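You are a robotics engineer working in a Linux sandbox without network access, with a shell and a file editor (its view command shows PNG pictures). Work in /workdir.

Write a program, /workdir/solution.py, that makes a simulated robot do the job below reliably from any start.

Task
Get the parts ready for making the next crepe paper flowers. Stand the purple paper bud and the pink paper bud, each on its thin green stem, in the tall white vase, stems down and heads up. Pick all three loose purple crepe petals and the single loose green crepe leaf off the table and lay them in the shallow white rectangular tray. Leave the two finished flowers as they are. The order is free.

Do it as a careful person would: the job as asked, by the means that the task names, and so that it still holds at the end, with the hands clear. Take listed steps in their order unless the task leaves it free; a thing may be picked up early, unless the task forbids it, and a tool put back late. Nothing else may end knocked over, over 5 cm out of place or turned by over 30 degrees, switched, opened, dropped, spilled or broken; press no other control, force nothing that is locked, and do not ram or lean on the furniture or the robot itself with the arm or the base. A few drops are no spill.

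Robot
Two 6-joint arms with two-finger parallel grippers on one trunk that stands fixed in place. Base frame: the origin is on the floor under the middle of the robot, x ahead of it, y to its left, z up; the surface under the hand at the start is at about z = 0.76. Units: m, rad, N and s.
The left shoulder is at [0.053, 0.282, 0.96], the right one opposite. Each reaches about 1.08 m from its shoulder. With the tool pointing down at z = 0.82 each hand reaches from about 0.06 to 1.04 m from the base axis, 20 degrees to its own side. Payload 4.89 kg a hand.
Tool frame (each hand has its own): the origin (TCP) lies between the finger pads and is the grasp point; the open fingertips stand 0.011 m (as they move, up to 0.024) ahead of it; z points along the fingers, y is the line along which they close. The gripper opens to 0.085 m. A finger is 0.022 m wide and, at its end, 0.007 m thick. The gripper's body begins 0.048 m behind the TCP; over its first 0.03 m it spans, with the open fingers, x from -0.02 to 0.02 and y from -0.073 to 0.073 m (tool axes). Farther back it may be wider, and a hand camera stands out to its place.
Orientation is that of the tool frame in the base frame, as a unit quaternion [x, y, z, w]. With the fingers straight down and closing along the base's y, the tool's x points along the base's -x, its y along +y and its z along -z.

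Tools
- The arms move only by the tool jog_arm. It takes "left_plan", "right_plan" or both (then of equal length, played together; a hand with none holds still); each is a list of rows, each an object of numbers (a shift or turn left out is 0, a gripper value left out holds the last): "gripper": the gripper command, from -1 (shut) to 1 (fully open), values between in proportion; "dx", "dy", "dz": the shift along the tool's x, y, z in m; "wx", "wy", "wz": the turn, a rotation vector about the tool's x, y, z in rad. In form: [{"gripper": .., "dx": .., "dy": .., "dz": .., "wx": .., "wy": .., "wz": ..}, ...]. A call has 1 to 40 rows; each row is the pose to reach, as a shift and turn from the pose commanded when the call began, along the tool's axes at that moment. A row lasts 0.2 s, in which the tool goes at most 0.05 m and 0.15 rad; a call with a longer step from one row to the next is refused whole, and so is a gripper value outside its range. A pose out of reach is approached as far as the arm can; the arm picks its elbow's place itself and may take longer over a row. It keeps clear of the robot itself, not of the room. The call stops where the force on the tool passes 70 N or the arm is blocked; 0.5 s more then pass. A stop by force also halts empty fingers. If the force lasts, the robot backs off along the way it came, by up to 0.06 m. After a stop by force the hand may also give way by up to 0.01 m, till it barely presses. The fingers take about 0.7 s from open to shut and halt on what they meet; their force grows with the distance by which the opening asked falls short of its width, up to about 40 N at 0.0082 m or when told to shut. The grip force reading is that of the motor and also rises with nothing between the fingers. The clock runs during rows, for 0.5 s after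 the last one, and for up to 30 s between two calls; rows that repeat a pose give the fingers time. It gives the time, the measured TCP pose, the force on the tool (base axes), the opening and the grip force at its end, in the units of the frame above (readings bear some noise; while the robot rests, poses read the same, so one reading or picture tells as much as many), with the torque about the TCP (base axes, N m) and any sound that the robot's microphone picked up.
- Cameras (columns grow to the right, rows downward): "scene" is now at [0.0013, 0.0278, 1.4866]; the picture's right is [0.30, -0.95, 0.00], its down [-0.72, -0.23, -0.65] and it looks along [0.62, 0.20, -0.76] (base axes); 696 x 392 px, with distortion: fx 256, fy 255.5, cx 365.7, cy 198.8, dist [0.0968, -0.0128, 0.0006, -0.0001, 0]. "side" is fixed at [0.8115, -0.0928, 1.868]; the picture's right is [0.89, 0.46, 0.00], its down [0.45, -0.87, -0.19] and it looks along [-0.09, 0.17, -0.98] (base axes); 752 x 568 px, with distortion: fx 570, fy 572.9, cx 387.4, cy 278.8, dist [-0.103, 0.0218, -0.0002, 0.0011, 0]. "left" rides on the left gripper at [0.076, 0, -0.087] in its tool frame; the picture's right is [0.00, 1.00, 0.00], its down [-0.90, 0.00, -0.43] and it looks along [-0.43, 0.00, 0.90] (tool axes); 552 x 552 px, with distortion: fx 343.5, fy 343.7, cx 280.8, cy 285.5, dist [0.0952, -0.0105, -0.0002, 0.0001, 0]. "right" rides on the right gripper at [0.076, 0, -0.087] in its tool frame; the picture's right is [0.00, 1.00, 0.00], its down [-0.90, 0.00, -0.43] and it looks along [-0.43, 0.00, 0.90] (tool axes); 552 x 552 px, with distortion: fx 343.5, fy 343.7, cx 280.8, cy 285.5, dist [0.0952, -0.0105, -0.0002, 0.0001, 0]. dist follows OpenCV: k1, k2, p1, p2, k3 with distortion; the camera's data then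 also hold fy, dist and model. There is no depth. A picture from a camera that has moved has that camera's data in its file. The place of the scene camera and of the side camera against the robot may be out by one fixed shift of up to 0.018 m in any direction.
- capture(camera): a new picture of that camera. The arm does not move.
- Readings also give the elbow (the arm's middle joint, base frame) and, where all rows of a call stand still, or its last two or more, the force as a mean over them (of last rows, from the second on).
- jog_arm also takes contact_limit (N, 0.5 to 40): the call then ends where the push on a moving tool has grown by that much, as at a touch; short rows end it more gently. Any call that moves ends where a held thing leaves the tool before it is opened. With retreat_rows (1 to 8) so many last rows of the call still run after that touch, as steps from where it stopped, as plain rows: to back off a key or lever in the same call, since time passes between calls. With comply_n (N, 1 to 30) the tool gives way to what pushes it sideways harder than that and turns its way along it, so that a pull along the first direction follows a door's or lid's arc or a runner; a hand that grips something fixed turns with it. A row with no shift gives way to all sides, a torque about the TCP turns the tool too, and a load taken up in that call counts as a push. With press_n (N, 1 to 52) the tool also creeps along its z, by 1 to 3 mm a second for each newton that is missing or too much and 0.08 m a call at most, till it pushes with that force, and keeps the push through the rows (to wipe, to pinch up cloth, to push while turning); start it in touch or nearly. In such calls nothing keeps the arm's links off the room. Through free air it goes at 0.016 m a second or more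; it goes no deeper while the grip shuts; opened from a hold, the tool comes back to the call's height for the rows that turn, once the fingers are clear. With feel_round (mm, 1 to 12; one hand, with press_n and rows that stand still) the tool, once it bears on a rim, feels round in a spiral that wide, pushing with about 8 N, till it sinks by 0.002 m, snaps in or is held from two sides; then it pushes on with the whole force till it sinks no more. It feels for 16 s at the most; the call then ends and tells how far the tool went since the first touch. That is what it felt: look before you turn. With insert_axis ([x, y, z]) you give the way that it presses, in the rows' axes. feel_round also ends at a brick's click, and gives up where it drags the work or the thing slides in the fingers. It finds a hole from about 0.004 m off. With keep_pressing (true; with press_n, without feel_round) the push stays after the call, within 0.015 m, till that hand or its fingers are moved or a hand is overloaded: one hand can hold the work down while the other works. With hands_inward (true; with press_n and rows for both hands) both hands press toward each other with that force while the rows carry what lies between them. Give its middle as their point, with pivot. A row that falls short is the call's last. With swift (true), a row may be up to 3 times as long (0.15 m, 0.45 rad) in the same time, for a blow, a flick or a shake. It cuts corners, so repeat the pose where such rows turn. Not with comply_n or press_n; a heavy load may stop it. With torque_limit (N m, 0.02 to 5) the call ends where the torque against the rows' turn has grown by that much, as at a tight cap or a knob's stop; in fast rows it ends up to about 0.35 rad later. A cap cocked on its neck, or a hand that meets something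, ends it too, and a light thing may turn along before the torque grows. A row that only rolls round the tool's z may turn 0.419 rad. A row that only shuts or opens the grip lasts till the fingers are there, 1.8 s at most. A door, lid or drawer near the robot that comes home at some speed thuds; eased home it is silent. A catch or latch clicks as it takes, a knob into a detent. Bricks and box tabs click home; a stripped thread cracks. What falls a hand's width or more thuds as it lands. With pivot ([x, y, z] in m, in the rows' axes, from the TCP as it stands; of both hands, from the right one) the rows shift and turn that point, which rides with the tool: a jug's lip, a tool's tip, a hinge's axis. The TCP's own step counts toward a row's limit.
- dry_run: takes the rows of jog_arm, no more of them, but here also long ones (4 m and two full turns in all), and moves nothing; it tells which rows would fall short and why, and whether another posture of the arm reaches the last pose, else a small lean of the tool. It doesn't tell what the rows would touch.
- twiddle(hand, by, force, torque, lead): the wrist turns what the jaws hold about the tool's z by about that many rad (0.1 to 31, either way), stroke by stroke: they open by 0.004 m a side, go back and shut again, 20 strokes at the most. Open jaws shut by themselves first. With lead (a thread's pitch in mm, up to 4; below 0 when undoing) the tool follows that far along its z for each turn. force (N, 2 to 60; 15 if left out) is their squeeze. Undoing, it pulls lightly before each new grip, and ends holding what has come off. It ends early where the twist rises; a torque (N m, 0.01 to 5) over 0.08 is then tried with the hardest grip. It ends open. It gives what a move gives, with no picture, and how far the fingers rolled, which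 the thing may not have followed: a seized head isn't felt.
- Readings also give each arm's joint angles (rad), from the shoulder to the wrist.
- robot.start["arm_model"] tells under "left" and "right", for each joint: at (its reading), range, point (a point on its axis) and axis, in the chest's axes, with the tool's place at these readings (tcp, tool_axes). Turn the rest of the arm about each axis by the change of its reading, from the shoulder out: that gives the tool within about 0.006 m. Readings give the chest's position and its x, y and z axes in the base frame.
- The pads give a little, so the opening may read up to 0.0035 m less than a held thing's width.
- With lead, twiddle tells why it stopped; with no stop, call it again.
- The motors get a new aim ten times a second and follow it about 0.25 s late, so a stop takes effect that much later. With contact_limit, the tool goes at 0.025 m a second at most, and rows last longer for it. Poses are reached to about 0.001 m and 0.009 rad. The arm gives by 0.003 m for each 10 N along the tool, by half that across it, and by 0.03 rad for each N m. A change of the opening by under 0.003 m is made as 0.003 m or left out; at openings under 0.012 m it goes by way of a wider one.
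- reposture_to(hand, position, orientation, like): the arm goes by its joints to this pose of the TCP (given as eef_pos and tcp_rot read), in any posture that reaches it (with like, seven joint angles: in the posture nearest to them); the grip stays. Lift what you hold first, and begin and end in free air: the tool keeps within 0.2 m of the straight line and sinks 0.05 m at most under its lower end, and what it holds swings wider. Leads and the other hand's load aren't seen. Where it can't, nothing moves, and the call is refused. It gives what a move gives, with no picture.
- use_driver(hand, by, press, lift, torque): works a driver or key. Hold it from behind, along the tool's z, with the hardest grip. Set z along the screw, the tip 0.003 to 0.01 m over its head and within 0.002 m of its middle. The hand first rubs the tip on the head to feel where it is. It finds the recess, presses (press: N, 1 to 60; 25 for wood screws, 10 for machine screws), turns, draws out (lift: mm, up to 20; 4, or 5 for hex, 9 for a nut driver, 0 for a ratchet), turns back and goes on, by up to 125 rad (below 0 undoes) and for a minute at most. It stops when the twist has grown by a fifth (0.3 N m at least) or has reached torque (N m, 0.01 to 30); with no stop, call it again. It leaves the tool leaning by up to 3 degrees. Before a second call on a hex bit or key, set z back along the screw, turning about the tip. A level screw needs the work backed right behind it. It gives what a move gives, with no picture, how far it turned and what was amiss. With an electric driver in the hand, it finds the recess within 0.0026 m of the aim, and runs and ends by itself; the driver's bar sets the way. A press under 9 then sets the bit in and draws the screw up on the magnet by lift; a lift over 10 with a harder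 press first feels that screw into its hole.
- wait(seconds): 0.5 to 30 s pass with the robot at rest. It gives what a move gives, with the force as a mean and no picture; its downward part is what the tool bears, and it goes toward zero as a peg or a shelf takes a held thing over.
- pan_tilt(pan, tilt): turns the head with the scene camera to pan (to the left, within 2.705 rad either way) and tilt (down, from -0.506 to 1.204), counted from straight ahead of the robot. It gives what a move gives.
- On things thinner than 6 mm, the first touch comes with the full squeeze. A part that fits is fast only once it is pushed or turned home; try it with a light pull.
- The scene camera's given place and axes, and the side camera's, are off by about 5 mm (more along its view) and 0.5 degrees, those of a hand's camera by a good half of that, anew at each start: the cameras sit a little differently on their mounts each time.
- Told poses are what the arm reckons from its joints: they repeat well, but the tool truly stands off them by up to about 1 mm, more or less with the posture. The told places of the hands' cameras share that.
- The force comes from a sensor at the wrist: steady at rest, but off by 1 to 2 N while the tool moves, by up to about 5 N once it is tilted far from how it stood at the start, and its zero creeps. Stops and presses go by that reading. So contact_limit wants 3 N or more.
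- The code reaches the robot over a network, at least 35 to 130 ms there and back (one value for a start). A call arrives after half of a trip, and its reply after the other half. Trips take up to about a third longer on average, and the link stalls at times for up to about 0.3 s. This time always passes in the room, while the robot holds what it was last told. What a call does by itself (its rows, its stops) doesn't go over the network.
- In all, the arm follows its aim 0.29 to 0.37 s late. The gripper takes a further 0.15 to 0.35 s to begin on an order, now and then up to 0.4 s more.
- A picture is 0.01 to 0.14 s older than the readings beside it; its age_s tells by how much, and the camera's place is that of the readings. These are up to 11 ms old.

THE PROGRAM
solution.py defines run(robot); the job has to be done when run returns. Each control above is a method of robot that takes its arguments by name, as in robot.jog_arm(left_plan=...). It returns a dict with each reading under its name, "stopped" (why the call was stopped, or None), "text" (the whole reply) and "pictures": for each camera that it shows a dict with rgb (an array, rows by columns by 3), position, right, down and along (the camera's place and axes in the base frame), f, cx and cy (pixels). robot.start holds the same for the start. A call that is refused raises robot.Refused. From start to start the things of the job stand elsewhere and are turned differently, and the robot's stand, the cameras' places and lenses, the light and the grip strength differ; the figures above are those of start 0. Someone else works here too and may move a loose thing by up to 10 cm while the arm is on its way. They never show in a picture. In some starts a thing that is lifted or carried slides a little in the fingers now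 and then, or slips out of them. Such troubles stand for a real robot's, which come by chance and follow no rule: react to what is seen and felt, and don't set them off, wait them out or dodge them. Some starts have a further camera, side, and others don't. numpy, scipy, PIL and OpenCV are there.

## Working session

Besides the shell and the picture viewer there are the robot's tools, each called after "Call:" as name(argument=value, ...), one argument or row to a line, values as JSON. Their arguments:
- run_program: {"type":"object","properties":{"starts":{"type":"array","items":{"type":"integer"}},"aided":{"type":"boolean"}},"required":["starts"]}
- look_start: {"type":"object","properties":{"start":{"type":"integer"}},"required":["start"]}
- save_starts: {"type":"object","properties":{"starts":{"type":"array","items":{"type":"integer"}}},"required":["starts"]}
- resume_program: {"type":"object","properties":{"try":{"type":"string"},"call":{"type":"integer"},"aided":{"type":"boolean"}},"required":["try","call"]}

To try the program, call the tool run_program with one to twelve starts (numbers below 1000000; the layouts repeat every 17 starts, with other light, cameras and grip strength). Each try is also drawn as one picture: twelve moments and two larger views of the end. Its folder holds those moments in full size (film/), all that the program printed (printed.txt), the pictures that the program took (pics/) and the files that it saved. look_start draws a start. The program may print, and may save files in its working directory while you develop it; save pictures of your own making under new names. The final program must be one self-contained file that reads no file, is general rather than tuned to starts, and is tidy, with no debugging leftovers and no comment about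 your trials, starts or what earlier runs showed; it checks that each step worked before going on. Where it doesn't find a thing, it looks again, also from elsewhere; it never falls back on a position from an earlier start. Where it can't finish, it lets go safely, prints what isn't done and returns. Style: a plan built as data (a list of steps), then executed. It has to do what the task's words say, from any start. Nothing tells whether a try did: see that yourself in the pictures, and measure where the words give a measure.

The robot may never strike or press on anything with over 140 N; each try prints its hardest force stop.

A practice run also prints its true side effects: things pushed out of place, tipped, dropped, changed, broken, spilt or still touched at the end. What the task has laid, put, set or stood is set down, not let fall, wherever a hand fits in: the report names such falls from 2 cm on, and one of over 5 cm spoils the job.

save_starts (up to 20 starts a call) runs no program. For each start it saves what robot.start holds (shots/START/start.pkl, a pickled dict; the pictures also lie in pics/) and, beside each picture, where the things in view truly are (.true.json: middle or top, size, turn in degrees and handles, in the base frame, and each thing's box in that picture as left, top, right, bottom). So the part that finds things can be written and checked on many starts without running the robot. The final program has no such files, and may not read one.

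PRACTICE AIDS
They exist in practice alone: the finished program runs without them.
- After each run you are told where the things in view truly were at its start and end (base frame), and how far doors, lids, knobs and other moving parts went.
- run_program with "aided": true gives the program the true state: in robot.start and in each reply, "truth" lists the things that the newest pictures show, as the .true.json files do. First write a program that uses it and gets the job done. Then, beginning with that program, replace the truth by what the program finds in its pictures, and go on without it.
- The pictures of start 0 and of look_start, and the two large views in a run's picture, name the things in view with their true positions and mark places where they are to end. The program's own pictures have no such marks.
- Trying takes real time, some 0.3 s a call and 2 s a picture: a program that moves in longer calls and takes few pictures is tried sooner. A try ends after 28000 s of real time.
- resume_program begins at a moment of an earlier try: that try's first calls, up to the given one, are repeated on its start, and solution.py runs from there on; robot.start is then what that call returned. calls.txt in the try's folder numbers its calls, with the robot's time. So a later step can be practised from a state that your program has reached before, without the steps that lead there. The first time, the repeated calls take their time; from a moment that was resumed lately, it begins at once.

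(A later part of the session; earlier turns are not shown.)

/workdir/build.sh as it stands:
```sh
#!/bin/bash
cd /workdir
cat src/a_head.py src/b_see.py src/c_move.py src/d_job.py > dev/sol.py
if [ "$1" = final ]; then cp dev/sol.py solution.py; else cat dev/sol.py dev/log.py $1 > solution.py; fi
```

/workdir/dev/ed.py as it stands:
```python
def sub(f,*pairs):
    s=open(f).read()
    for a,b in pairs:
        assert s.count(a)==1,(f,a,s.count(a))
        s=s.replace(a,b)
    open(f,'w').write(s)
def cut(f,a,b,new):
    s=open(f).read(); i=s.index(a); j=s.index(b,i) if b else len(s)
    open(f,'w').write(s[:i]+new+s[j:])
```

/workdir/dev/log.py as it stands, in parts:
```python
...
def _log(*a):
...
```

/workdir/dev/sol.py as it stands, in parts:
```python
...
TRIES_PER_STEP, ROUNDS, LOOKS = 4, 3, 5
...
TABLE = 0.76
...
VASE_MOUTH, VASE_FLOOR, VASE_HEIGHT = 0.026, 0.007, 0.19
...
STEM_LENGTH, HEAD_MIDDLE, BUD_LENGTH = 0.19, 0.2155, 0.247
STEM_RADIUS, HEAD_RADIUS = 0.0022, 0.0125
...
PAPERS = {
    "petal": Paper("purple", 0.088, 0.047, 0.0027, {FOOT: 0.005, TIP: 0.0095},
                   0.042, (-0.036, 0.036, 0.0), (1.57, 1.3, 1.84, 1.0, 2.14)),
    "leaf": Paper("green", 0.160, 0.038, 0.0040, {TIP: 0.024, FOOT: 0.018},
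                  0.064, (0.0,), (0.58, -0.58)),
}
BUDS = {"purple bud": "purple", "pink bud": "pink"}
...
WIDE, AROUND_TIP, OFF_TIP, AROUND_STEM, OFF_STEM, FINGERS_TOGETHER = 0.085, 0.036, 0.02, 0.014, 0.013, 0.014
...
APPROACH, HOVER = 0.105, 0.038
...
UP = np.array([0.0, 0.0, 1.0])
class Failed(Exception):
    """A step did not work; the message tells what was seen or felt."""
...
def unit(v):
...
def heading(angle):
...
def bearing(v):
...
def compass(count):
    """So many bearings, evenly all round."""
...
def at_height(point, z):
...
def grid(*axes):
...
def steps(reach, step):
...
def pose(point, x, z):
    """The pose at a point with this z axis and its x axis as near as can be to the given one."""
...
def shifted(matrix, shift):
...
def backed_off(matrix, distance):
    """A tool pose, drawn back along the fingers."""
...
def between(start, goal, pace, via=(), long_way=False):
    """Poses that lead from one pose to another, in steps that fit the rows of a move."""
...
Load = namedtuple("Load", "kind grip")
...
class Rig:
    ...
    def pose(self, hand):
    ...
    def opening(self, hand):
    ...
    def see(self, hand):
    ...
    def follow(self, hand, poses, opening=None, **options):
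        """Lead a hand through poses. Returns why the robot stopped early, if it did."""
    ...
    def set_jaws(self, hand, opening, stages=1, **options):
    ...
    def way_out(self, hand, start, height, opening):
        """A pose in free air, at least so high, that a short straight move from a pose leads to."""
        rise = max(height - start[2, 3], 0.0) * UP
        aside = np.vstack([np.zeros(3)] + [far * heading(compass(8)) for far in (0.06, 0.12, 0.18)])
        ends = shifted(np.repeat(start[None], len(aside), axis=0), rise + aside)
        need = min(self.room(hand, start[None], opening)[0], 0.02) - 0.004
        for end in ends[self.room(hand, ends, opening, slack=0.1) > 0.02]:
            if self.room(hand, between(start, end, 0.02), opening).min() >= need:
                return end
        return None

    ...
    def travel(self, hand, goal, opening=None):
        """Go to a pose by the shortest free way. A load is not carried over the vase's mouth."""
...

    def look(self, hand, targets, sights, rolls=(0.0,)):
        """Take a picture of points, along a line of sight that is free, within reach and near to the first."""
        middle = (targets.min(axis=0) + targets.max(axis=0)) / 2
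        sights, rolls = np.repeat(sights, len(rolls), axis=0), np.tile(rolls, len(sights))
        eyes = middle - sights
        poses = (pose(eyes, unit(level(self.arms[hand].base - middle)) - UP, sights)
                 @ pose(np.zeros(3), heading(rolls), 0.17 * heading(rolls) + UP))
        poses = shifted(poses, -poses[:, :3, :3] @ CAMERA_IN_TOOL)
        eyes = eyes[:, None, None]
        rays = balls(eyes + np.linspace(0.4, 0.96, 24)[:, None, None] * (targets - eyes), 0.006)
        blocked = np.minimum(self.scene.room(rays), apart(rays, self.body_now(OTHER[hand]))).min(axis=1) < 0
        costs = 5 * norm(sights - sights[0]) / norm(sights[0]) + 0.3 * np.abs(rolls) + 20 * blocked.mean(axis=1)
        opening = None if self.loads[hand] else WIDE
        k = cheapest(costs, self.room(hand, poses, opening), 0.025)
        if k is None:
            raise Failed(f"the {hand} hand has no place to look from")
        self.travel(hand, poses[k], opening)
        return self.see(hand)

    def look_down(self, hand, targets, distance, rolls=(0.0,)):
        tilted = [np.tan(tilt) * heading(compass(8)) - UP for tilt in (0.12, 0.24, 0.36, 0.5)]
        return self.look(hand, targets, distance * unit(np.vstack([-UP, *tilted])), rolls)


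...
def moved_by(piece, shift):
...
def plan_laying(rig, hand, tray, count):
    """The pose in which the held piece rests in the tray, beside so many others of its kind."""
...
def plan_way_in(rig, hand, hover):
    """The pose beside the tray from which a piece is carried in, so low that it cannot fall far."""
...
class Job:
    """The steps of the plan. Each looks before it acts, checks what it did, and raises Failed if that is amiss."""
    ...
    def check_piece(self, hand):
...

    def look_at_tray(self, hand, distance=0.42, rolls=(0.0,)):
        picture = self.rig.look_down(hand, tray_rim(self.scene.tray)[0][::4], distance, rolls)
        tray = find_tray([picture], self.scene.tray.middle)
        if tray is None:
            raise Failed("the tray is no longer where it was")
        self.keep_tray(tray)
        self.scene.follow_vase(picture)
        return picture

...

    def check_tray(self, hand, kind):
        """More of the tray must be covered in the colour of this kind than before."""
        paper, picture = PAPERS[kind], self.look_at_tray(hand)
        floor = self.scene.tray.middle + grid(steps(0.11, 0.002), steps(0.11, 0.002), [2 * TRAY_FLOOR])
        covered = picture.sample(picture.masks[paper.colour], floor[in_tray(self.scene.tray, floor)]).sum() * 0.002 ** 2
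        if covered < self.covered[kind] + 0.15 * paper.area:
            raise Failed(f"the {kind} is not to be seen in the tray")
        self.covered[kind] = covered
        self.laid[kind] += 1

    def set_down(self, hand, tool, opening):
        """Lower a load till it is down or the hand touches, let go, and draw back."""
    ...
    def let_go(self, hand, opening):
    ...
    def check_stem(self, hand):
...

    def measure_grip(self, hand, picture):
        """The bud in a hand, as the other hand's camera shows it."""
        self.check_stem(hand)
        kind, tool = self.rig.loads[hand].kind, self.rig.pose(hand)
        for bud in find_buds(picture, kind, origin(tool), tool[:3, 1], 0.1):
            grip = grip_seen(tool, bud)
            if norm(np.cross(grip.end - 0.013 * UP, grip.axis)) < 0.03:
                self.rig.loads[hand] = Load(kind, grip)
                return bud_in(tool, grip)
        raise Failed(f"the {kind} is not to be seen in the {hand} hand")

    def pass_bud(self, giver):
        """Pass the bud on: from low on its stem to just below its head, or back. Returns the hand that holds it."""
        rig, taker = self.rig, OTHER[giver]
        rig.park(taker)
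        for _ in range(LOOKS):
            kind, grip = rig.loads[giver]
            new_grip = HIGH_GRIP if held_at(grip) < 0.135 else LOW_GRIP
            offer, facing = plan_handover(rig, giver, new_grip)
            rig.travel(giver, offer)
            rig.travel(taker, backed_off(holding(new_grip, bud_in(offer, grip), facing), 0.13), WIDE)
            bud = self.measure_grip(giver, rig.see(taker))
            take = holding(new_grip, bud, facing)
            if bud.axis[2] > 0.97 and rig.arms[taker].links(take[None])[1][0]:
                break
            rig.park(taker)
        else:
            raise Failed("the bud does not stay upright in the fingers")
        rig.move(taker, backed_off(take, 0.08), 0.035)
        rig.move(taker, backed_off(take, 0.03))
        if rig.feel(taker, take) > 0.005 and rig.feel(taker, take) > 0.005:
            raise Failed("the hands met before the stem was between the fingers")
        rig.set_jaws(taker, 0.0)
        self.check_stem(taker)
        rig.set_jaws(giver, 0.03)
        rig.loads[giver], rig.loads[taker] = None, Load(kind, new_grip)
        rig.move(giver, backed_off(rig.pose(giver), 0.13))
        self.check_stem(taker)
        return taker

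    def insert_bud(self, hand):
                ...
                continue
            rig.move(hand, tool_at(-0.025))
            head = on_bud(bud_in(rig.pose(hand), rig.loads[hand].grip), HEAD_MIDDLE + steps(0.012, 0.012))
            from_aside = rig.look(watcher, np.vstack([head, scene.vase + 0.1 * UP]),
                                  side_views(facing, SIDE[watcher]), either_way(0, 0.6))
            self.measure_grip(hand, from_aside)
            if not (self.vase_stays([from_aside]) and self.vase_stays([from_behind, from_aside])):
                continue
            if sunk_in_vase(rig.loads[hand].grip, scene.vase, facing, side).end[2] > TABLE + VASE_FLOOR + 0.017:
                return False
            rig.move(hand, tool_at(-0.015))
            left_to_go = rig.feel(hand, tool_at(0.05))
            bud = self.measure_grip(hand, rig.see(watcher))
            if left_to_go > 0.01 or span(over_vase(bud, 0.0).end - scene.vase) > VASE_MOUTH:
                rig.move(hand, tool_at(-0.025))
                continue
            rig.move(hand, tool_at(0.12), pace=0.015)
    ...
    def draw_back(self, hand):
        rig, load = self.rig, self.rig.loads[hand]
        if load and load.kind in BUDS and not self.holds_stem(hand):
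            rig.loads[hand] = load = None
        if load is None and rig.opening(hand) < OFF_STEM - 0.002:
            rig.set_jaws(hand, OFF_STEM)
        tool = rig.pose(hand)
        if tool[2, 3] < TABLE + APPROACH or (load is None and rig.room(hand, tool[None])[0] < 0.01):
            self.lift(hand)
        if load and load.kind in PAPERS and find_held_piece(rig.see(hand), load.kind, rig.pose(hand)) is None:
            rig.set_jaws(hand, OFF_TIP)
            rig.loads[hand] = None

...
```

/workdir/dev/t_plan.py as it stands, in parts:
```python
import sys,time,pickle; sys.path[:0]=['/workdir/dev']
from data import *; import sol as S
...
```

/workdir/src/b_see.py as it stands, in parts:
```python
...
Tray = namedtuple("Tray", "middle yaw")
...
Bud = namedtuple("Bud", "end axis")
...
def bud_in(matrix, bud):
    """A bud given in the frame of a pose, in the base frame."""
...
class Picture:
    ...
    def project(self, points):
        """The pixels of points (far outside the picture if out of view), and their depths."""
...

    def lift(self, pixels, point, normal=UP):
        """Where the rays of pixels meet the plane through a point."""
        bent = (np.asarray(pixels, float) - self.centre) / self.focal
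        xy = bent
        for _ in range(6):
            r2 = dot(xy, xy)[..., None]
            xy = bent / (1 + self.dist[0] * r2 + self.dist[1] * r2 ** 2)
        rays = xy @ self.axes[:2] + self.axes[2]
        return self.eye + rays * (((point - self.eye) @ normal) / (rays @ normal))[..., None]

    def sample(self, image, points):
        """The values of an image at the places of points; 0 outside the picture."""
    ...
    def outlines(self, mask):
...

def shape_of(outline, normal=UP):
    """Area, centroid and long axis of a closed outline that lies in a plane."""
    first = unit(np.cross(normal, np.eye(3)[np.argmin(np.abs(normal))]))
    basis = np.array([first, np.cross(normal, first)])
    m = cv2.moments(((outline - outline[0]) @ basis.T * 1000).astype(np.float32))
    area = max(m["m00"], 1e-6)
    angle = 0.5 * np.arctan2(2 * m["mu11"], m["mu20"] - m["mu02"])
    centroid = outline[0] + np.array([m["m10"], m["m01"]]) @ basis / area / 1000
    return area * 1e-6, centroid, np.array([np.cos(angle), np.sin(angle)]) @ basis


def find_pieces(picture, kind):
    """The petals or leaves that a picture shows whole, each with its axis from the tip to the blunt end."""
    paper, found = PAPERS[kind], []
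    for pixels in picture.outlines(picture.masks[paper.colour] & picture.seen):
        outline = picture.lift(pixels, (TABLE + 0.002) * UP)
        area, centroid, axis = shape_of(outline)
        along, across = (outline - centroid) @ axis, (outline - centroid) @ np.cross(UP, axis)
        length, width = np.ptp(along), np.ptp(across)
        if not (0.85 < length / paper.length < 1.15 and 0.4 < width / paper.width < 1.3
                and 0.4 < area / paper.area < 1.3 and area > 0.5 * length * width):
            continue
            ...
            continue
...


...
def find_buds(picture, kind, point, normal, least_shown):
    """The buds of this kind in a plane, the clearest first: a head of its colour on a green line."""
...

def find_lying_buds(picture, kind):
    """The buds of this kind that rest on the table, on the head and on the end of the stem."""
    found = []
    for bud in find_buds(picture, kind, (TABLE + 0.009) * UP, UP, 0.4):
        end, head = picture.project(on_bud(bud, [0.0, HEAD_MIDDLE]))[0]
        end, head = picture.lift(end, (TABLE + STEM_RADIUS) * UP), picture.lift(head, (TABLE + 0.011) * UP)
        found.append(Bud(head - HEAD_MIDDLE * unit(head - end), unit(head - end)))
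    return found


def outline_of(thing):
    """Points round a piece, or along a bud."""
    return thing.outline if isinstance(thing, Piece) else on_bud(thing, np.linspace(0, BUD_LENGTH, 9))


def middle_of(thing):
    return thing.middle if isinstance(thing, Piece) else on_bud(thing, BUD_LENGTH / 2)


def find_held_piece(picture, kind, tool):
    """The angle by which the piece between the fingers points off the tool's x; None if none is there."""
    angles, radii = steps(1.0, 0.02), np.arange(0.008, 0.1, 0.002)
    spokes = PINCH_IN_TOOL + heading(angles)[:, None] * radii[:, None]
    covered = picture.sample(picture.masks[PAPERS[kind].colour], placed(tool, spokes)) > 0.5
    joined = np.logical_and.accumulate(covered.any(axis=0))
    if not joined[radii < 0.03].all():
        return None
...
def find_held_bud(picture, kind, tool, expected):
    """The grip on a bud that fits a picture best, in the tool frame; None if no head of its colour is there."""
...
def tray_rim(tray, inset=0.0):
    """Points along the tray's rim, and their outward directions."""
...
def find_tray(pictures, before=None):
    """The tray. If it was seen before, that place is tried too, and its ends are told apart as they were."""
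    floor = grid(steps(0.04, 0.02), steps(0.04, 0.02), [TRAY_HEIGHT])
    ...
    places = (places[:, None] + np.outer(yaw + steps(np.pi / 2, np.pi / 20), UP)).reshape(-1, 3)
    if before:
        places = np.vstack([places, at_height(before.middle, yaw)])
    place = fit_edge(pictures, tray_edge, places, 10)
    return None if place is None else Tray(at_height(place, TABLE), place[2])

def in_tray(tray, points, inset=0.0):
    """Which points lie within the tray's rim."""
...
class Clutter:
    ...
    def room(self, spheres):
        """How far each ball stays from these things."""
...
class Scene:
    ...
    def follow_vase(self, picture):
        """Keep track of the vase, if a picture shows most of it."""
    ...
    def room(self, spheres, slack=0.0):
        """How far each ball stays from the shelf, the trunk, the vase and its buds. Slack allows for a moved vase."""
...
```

```bash
cd /workdir; cat > /tmp/e.py <<'E'
import sys; sys.path[:0]=['/workdir/dev']
from ed import *
sub('src/b_see.py',('''    if before:
        places = np.vstack([places, at_height(before.middle, yaw)])
''',''),('''"""The tray. If it was seen before, that place is tried too, and its ends are told apart as they were."""''','''"""The tray: anywhere, or near to where it was before and with its ends told apart as they were."""'''),
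('''def in_tray(''','''def tray_stays(picture, tray):
    """Whether the part of the rim that a close picture shows is where it was."""
    inner, outer = tray_rim(tray, 0.009)[0], tray_rim(tray, -0.009)[0]
    shown = picture.sample(picture.clear, inner) * picture.sample(picture.clear, outer)
    brighter = picture.sample(picture.grey, inner) > picture.sample(picture.grey, outer) + 0.1
    return shown @ brighter > 0.8 * max(shown.sum(), 8)


def in_tray('''))
cut('src/d_job.py','    def look_at_tray(','    def check_tray(','''    def look_at_tray(self, hand, distance=0.42, rolls=(0.0,), aside=0.0):
        picture = self.rig.look_down(hand, tray_rim(self.scene.tray)[0][::4], distance, rolls, aside)
        tray = find_tray([picture], self.scene.tray)
        if tray is None:
            raise Failed("the tray is no longer where it was")
        self.scene.tray = tray
        self.scene.follow_vase(picture)
        return picture

    def lay_piece(self, hand, kind):
        """Carry the held piece in low over the rim and set it down. If the tray has moved, look past the piece."""
        rig, scene = self.rig, self.scene
        for _ in range(LOOKS):
            tool = plan_laying(rig, hand, scene.tray, self.laid[kind])
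            rig.travel(hand, plan_way_in(rig, hand, backed_off(tool, HOVER)))
            self.check_piece(hand)
            stopped = rig.follow(hand, between(rig.pose(hand), backed_off(tool, HOVER), 0.025))
            picture = rig.see(hand)
            if stopped or find_held_piece(picture, kind, rig.pose(hand)) is None:
                return self.let_go(hand, OFF_TIP)
            if tray_stays(picture, scene.tray):
                return self.set_down(hand, tool, OFF_TIP)
            self.look_at_tray(hand, 0.48, aside=-0.42 * np.copysign(1, rig.loads[hand].grip))
        raise Failed("the tray does not stay in its place")

''')
cut('src/d_job.py','    def measure_grip(','    def pass_bud(','''    def measure_grip(self, hand, picture):
        """The bud in a hand, as the other hand's camera shows it."""
        self.check_stem(hand)
        (kind, expected), tool = self.rig.loads[hand], self.rig.pose(hand)
        grip = find_held_bud(picture, kind, tool, expected)
        if grip is None:
            raise Failed(f"the {kind} is not to be seen in the {hand} hand")
        self.rig.loads[hand] = Load(kind, grip)
        return bud_in(tool, grip)

''')
sub('src/d_job.py',('TABLE + VASE_FLOOR + 0.017','TABLE + VASE_FLOOR + 0.026'),
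('''        if load is None and rig.opening(hand) < OFF_STEM - 0.002:
            rig.set_jaws(hand, OFF_STEM)
''','''        if load is None and rig.opening(hand) < 2.5 * HEAD_RADIUS:
            rig.set_jaws(hand, rig.opening(hand) + 0.009)
'''))
sub('src/c_move.py',('''    def look(self, hand, targets, sights, rolls=(0.0,)):
        """Take a picture of points, along a line of sight that is free, within reach and near to the first."""
''','''    def look(self, hand, targets, sights, rolls=(0.0,), aside=0.0):
        """Take a picture of points, along a line of sight that is free, within reach and near to the first.

        The hand is rolled about that line by one of the rolls. With aside, the points lie to one side in the picture.
        """
'''),('''0.17 * heading(rolls) + UP))''','''0.17 * heading(rolls) - aside * heading(rolls + np.pi / 2) + UP))'''),
('''    def look_down(self, hand, targets, distance, rolls=(0.0,)):''','''    def look_down(self, hand, targets, distance, rolls=(0.0,), aside=0.0):'''),
('''np.vstack([-UP, *tilted])), rolls)''','''np.vstack([-UP, *tilted])), rolls, aside)'''),
('''        """A pose in free air, at least so high, that a short straight move from a pose leads to."""
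        rise = max(height - start[2, 3], 0.0) * UP
        aside = np.vstack([np.zeros(3)] + [far * heading(compass(8)) for far in (0.06, 0.12, 0.18)])
        ends = shifted(np.repeat(start[None], len(aside), axis=0), rise + aside)
        need = min(self.room(hand, start[None], opening)[0], 0.02) - 0.004
''','''        """A pose in free air, at least so high, that a short straight move from a pose leads to.

        What is inside something, as a stem is in the vase, only goes straight up.
        """
        need = min(self.room(hand, start[None], opening)[0], 0.02) - 0.004
        rise = max(height - start[2, 3], 0.0) * UP
        aside = np.vstack([np.zeros(3)] + [far * heading(compass(8)) for far in (0.06, 0.12, 0.18) if need > -0.01])
        ends = shifted(np.repeat(start[None], len(aside), axis=0), rise + aside)
'''))
E
python /tmp/e.py; ./build.sh; grep -n "keep_tray\|find_tray\|find_buds" dev/sol.py; python dev/t_plan.py
```

```text
395:def find_buds(picture, kind, point, normal, least_shown):
421:    for bud in find_buds(picture, kind, (TABLE + 0.009) * UP, UP, 0.4):
566:def find_tray(pictures, before=None):
628:        self.tray = (self.tray and find_tray(pictures, self.tray)) or find_tray(pictures)
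1242:        tray = find_tray([picture], self.scene.tray)
0 left z0.09 at0.118 True face34 end0.774 inc0.81 t46 | left z0.18 at0.118 True face20 end0.774 inc0.82 t48 |
1 right z0.09 at0.118 True face-63 end0.774 inc0.75 t52 | left z0.22 at0.118 True face30 end0.774 inc0.81 t46 |
2 left z0.09 at0.118 True face29 end0.774 inc0.81 t45 | left z0.18 at0.118 True face15 end0.774 inc0.81 t46 |
3 left z0.00 at0.118 True face41 end0.774 inc0.81 t46 | left z0.09 at0.118 True face27 end0.774 inc0.81 t50 |
4 left z0.00 at0.118 True face41 end0.774 inc0.81 t44 | left z0.00 at0.118 True face27 end0.774 inc0.81 t46 |
5 left z0.00 at0.118 True face42 end0.774 inc0.80 t43 | left z0.00 at0.118 True face28 end0.774 inc0.81 t45 |
6 left z0.09 at0.118 True face41 end0.774 inc0.81 t44 | left z0.18 at0.118 True face27 end0.774 inc0.81 t46 |
7 left z0.09 at0.118 True face34 end0.774 inc0.81 t43 | left z0.18 at0.118 True face20 end0.774 inc0.81 t45 |
8 left z0.00 at0.118 True face39 end0.774 inc0.81 t45 | left z0.00 at0.118 True face24 end0.774 inc0.81 t46 |
9 left z0.00 at0.118 True face28 end0.774 inc0.81 t47 | left z0.00 at0.118 True face14 end0.774 inc0.82 t48 |
10 left z0.00 at0.118 True face22 end0.774 inc0.81 t46 | left z0.00 at0.118 True face8 end0.774 inc0.81 t46 |
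11 left z0.09 at0.118 True face34 end0.774 inc0.81 t45 | left z0.18 at0.118 True face19 end0.774 inc0.81 t46 |
12 left z0.00 at0.118 True face38 end0.774 inc0.81 t44 | left z0.09 at0.118 True face23 end0.774 inc0.81 t46 |
13 left z0.00 at0.118 True face80 end0.774 inc0.36 t46 | left z0.00 at0.118 True face80 end0.774 inc0.36 t48 |
14 left z0.00 at0.118 True face46 end0.774 inc0.81 t46 | left z0.09 at0.080 True face32 end0.774 inc0.81 t51 |
15 left z0.09 at0.118 True face41 end0.774 inc0.81 t46 | left z0.09 at0.080 True face26 end0.774 inc0.81 t49 |
16 left z0.09 at0.118 True face31 end0.774 inc0.81 t45 | left z0.18 at0.118 True face17 end0.774 inc0.81 t45 |
```

```bash
cd /workdir; cat > /tmp/e.py <<'E'
import sys; sys.path[:0]=['/workdir/dev']
from ed import *
cut('src/b_see.py','def shape_of(','def find_pieces(','''def shape_of(outline):
    """Area, centroid and long axis of a closed, level outline."""
    m = cv2.moments(((outline - outline[0])[:, :2] * 1000).astype(np.float32))
    area = max(m["m00"], 1e-6)
    centroid = outline[0] + np.array([m["m10"], m["m01"], 0.0]) / area / 1000
    return area * 1e-6, centroid, heading(0.5 * np.arctan2(2 * m["mu11"], m["mu20"] - m["mu02"]))


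''')
cut('src/b_see.py','def find_buds(','def outline_of(','''def find_lying_buds(picture, kind):
    """The buds of this kind on the table: a head of its colour on a green line."""
    green = cv2.GaussianBlur(picture.masks["green"].astype(np.float32), (0, 0), 1.0)
    stem = np.linspace(0.03, HEAD_MIDDLE - 0.005, 40)
    angles, offsets = grid(np.add.outer([0, np.pi], steps(0.5, 0.006)).ravel(), steps(0.004, 0.001)).T
    found = []
    for pixels in picture.outlines(picture.masks[BUDS[kind]] & picture.seen):
        outline = picture.lift(pixels, 0.009)
        area, head, long_axis = shape_of(outline)
        if not (0.0005 < area < 0.0019 and 0.04 < np.ptp(outline @ long_axis) < 0.075 and picture.project(head)[1] > 0):
            continue
        down = heading(bearing(long_axis) + angles)
        aside = np.cross(UP, down)[:, None]
        lines = head + offsets[:, None, None] * aside + stem[:, None] * down[:, None]
        flanks = np.maximum(picture.sample(green, lines + 0.008 * aside), picture.sample(green, lines - 0.008 * aside))
        shown = np.maximum(picture.sample(picture.seen, lines).sum(axis=1), 0.5 * len(stem))
        scores = (picture.sample(green, lines) * (1 - flanks)).sum(axis=1) / shown - 0.3 * np.abs(np.sin(angles))
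        k = np.argmax(scores)
        if scores[k] > 0.4:
            head, end = picture.project(head + offsets[k] * aside[k] + np.outer([0.0, HEAD_MIDDLE], down[k]))[0]
            head, end = picture.lift(head, 0.011), picture.lift(end, STEM_RADIUS)
            found.append(Bud(head - HEAD_MIDDLE * unit(head - end), unit(head - end)))
    return found


''')
sub('src/b_see.py',('''    def lift(self, pixels, point, normal=UP):
        """Where the rays of pixels meet the plane through a point."""
''','''    def lift(self, pixels, height):
        """Where the rays of pixels pass this height over the table."""
'''),("rays * (((point - self.eye) @ normal) / (rays @ normal))[..., None]","rays * (TABLE + height - self.eye[2]) / rays[..., 2:]"),
("picture.lift(pixels, (TABLE + 0.002) * UP)","picture.lift(pixels, 0.002)"))
E
python /tmp/e.py; cat > dev/x_chaos.py <<'E'

import random
_R = random.SystemRandom()
_MAXF = 9
def _shift(): return _R.uniform(0.03, 0.1) * heading(_R.uniform(0, 6.28))
def _before(name, f):
    g = getattr(Job, name)
    def h(self, *a, **k):
        f(self, *a, **k); return g(self, *a, **k)
    setattr(Job, name, h)
def _tray(self, *a):
    if _R.random() < 0.4:
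        s = _shift(); _log('CHAOS tray', s); self.scene.tray = Tray(self.scene.tray.middle + s, self.scene.tray.yaw + _R.uniform(-.3, .3))
def _vase(self, *a):
    if _R.random() < 0.6:
        s = _shift(); _log('CHAOS vase', s); self.scene.vase = self.scene.vase + s
_before('lay_piece', _tray); _before('insert_bud', _vase)
_mg = Job.measure_grip
_once = [1]
def _measure(self, hand, picture):
    b = _mg(self, hand, picture)
    if b.end[2] < TABLE + VASE_HEIGHT - 0.02 and _once and _R.random() < 0.5:
        _once.pop(); _log('CHAOS failure in the vase'); raise Failed('chaos')
    return b
Job.measure_grip = _measure
_lc = Job.look_closer
def _closer(self, hand, kind, thing):
    if _R.random() < 0.3:
        s = _shift(); _log('CHAOS thing', s)
        thing = moved_by(thing, s) if kind in PAPERS else Bud(thing.end + s, thing.axis)
    return _lc(self, hand, kind, thing)
Job.look_closer = _closer
E
./build.sh dev/x_chaos.py; python dev/t_see.py > /tmp/c.txt; diff /tmp/a.txt /tmp/c.txt; cat /tmp/c.txt | head -4
```

```text
34  petal [2 3 3] fp0 e8 45-48 leaf [1] fp0 e5 40-40 pur 2,3,6 pin 2,3,6
35  petal [2 2 2] fp0 e5 46-48 leaf [1] fp0 e3 38-38 pur 4,5,3 pin 4,5,3
36  petal [2 2 2] fp0 e5 45-47 leaf [1] fp0 e4 39-39 pur 5,5 pin 6,5
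37  petal [2 3 3] fp0 e8 46-48 leaf [1] fp0 e6 40-40 pur 4 pin 3,4
```

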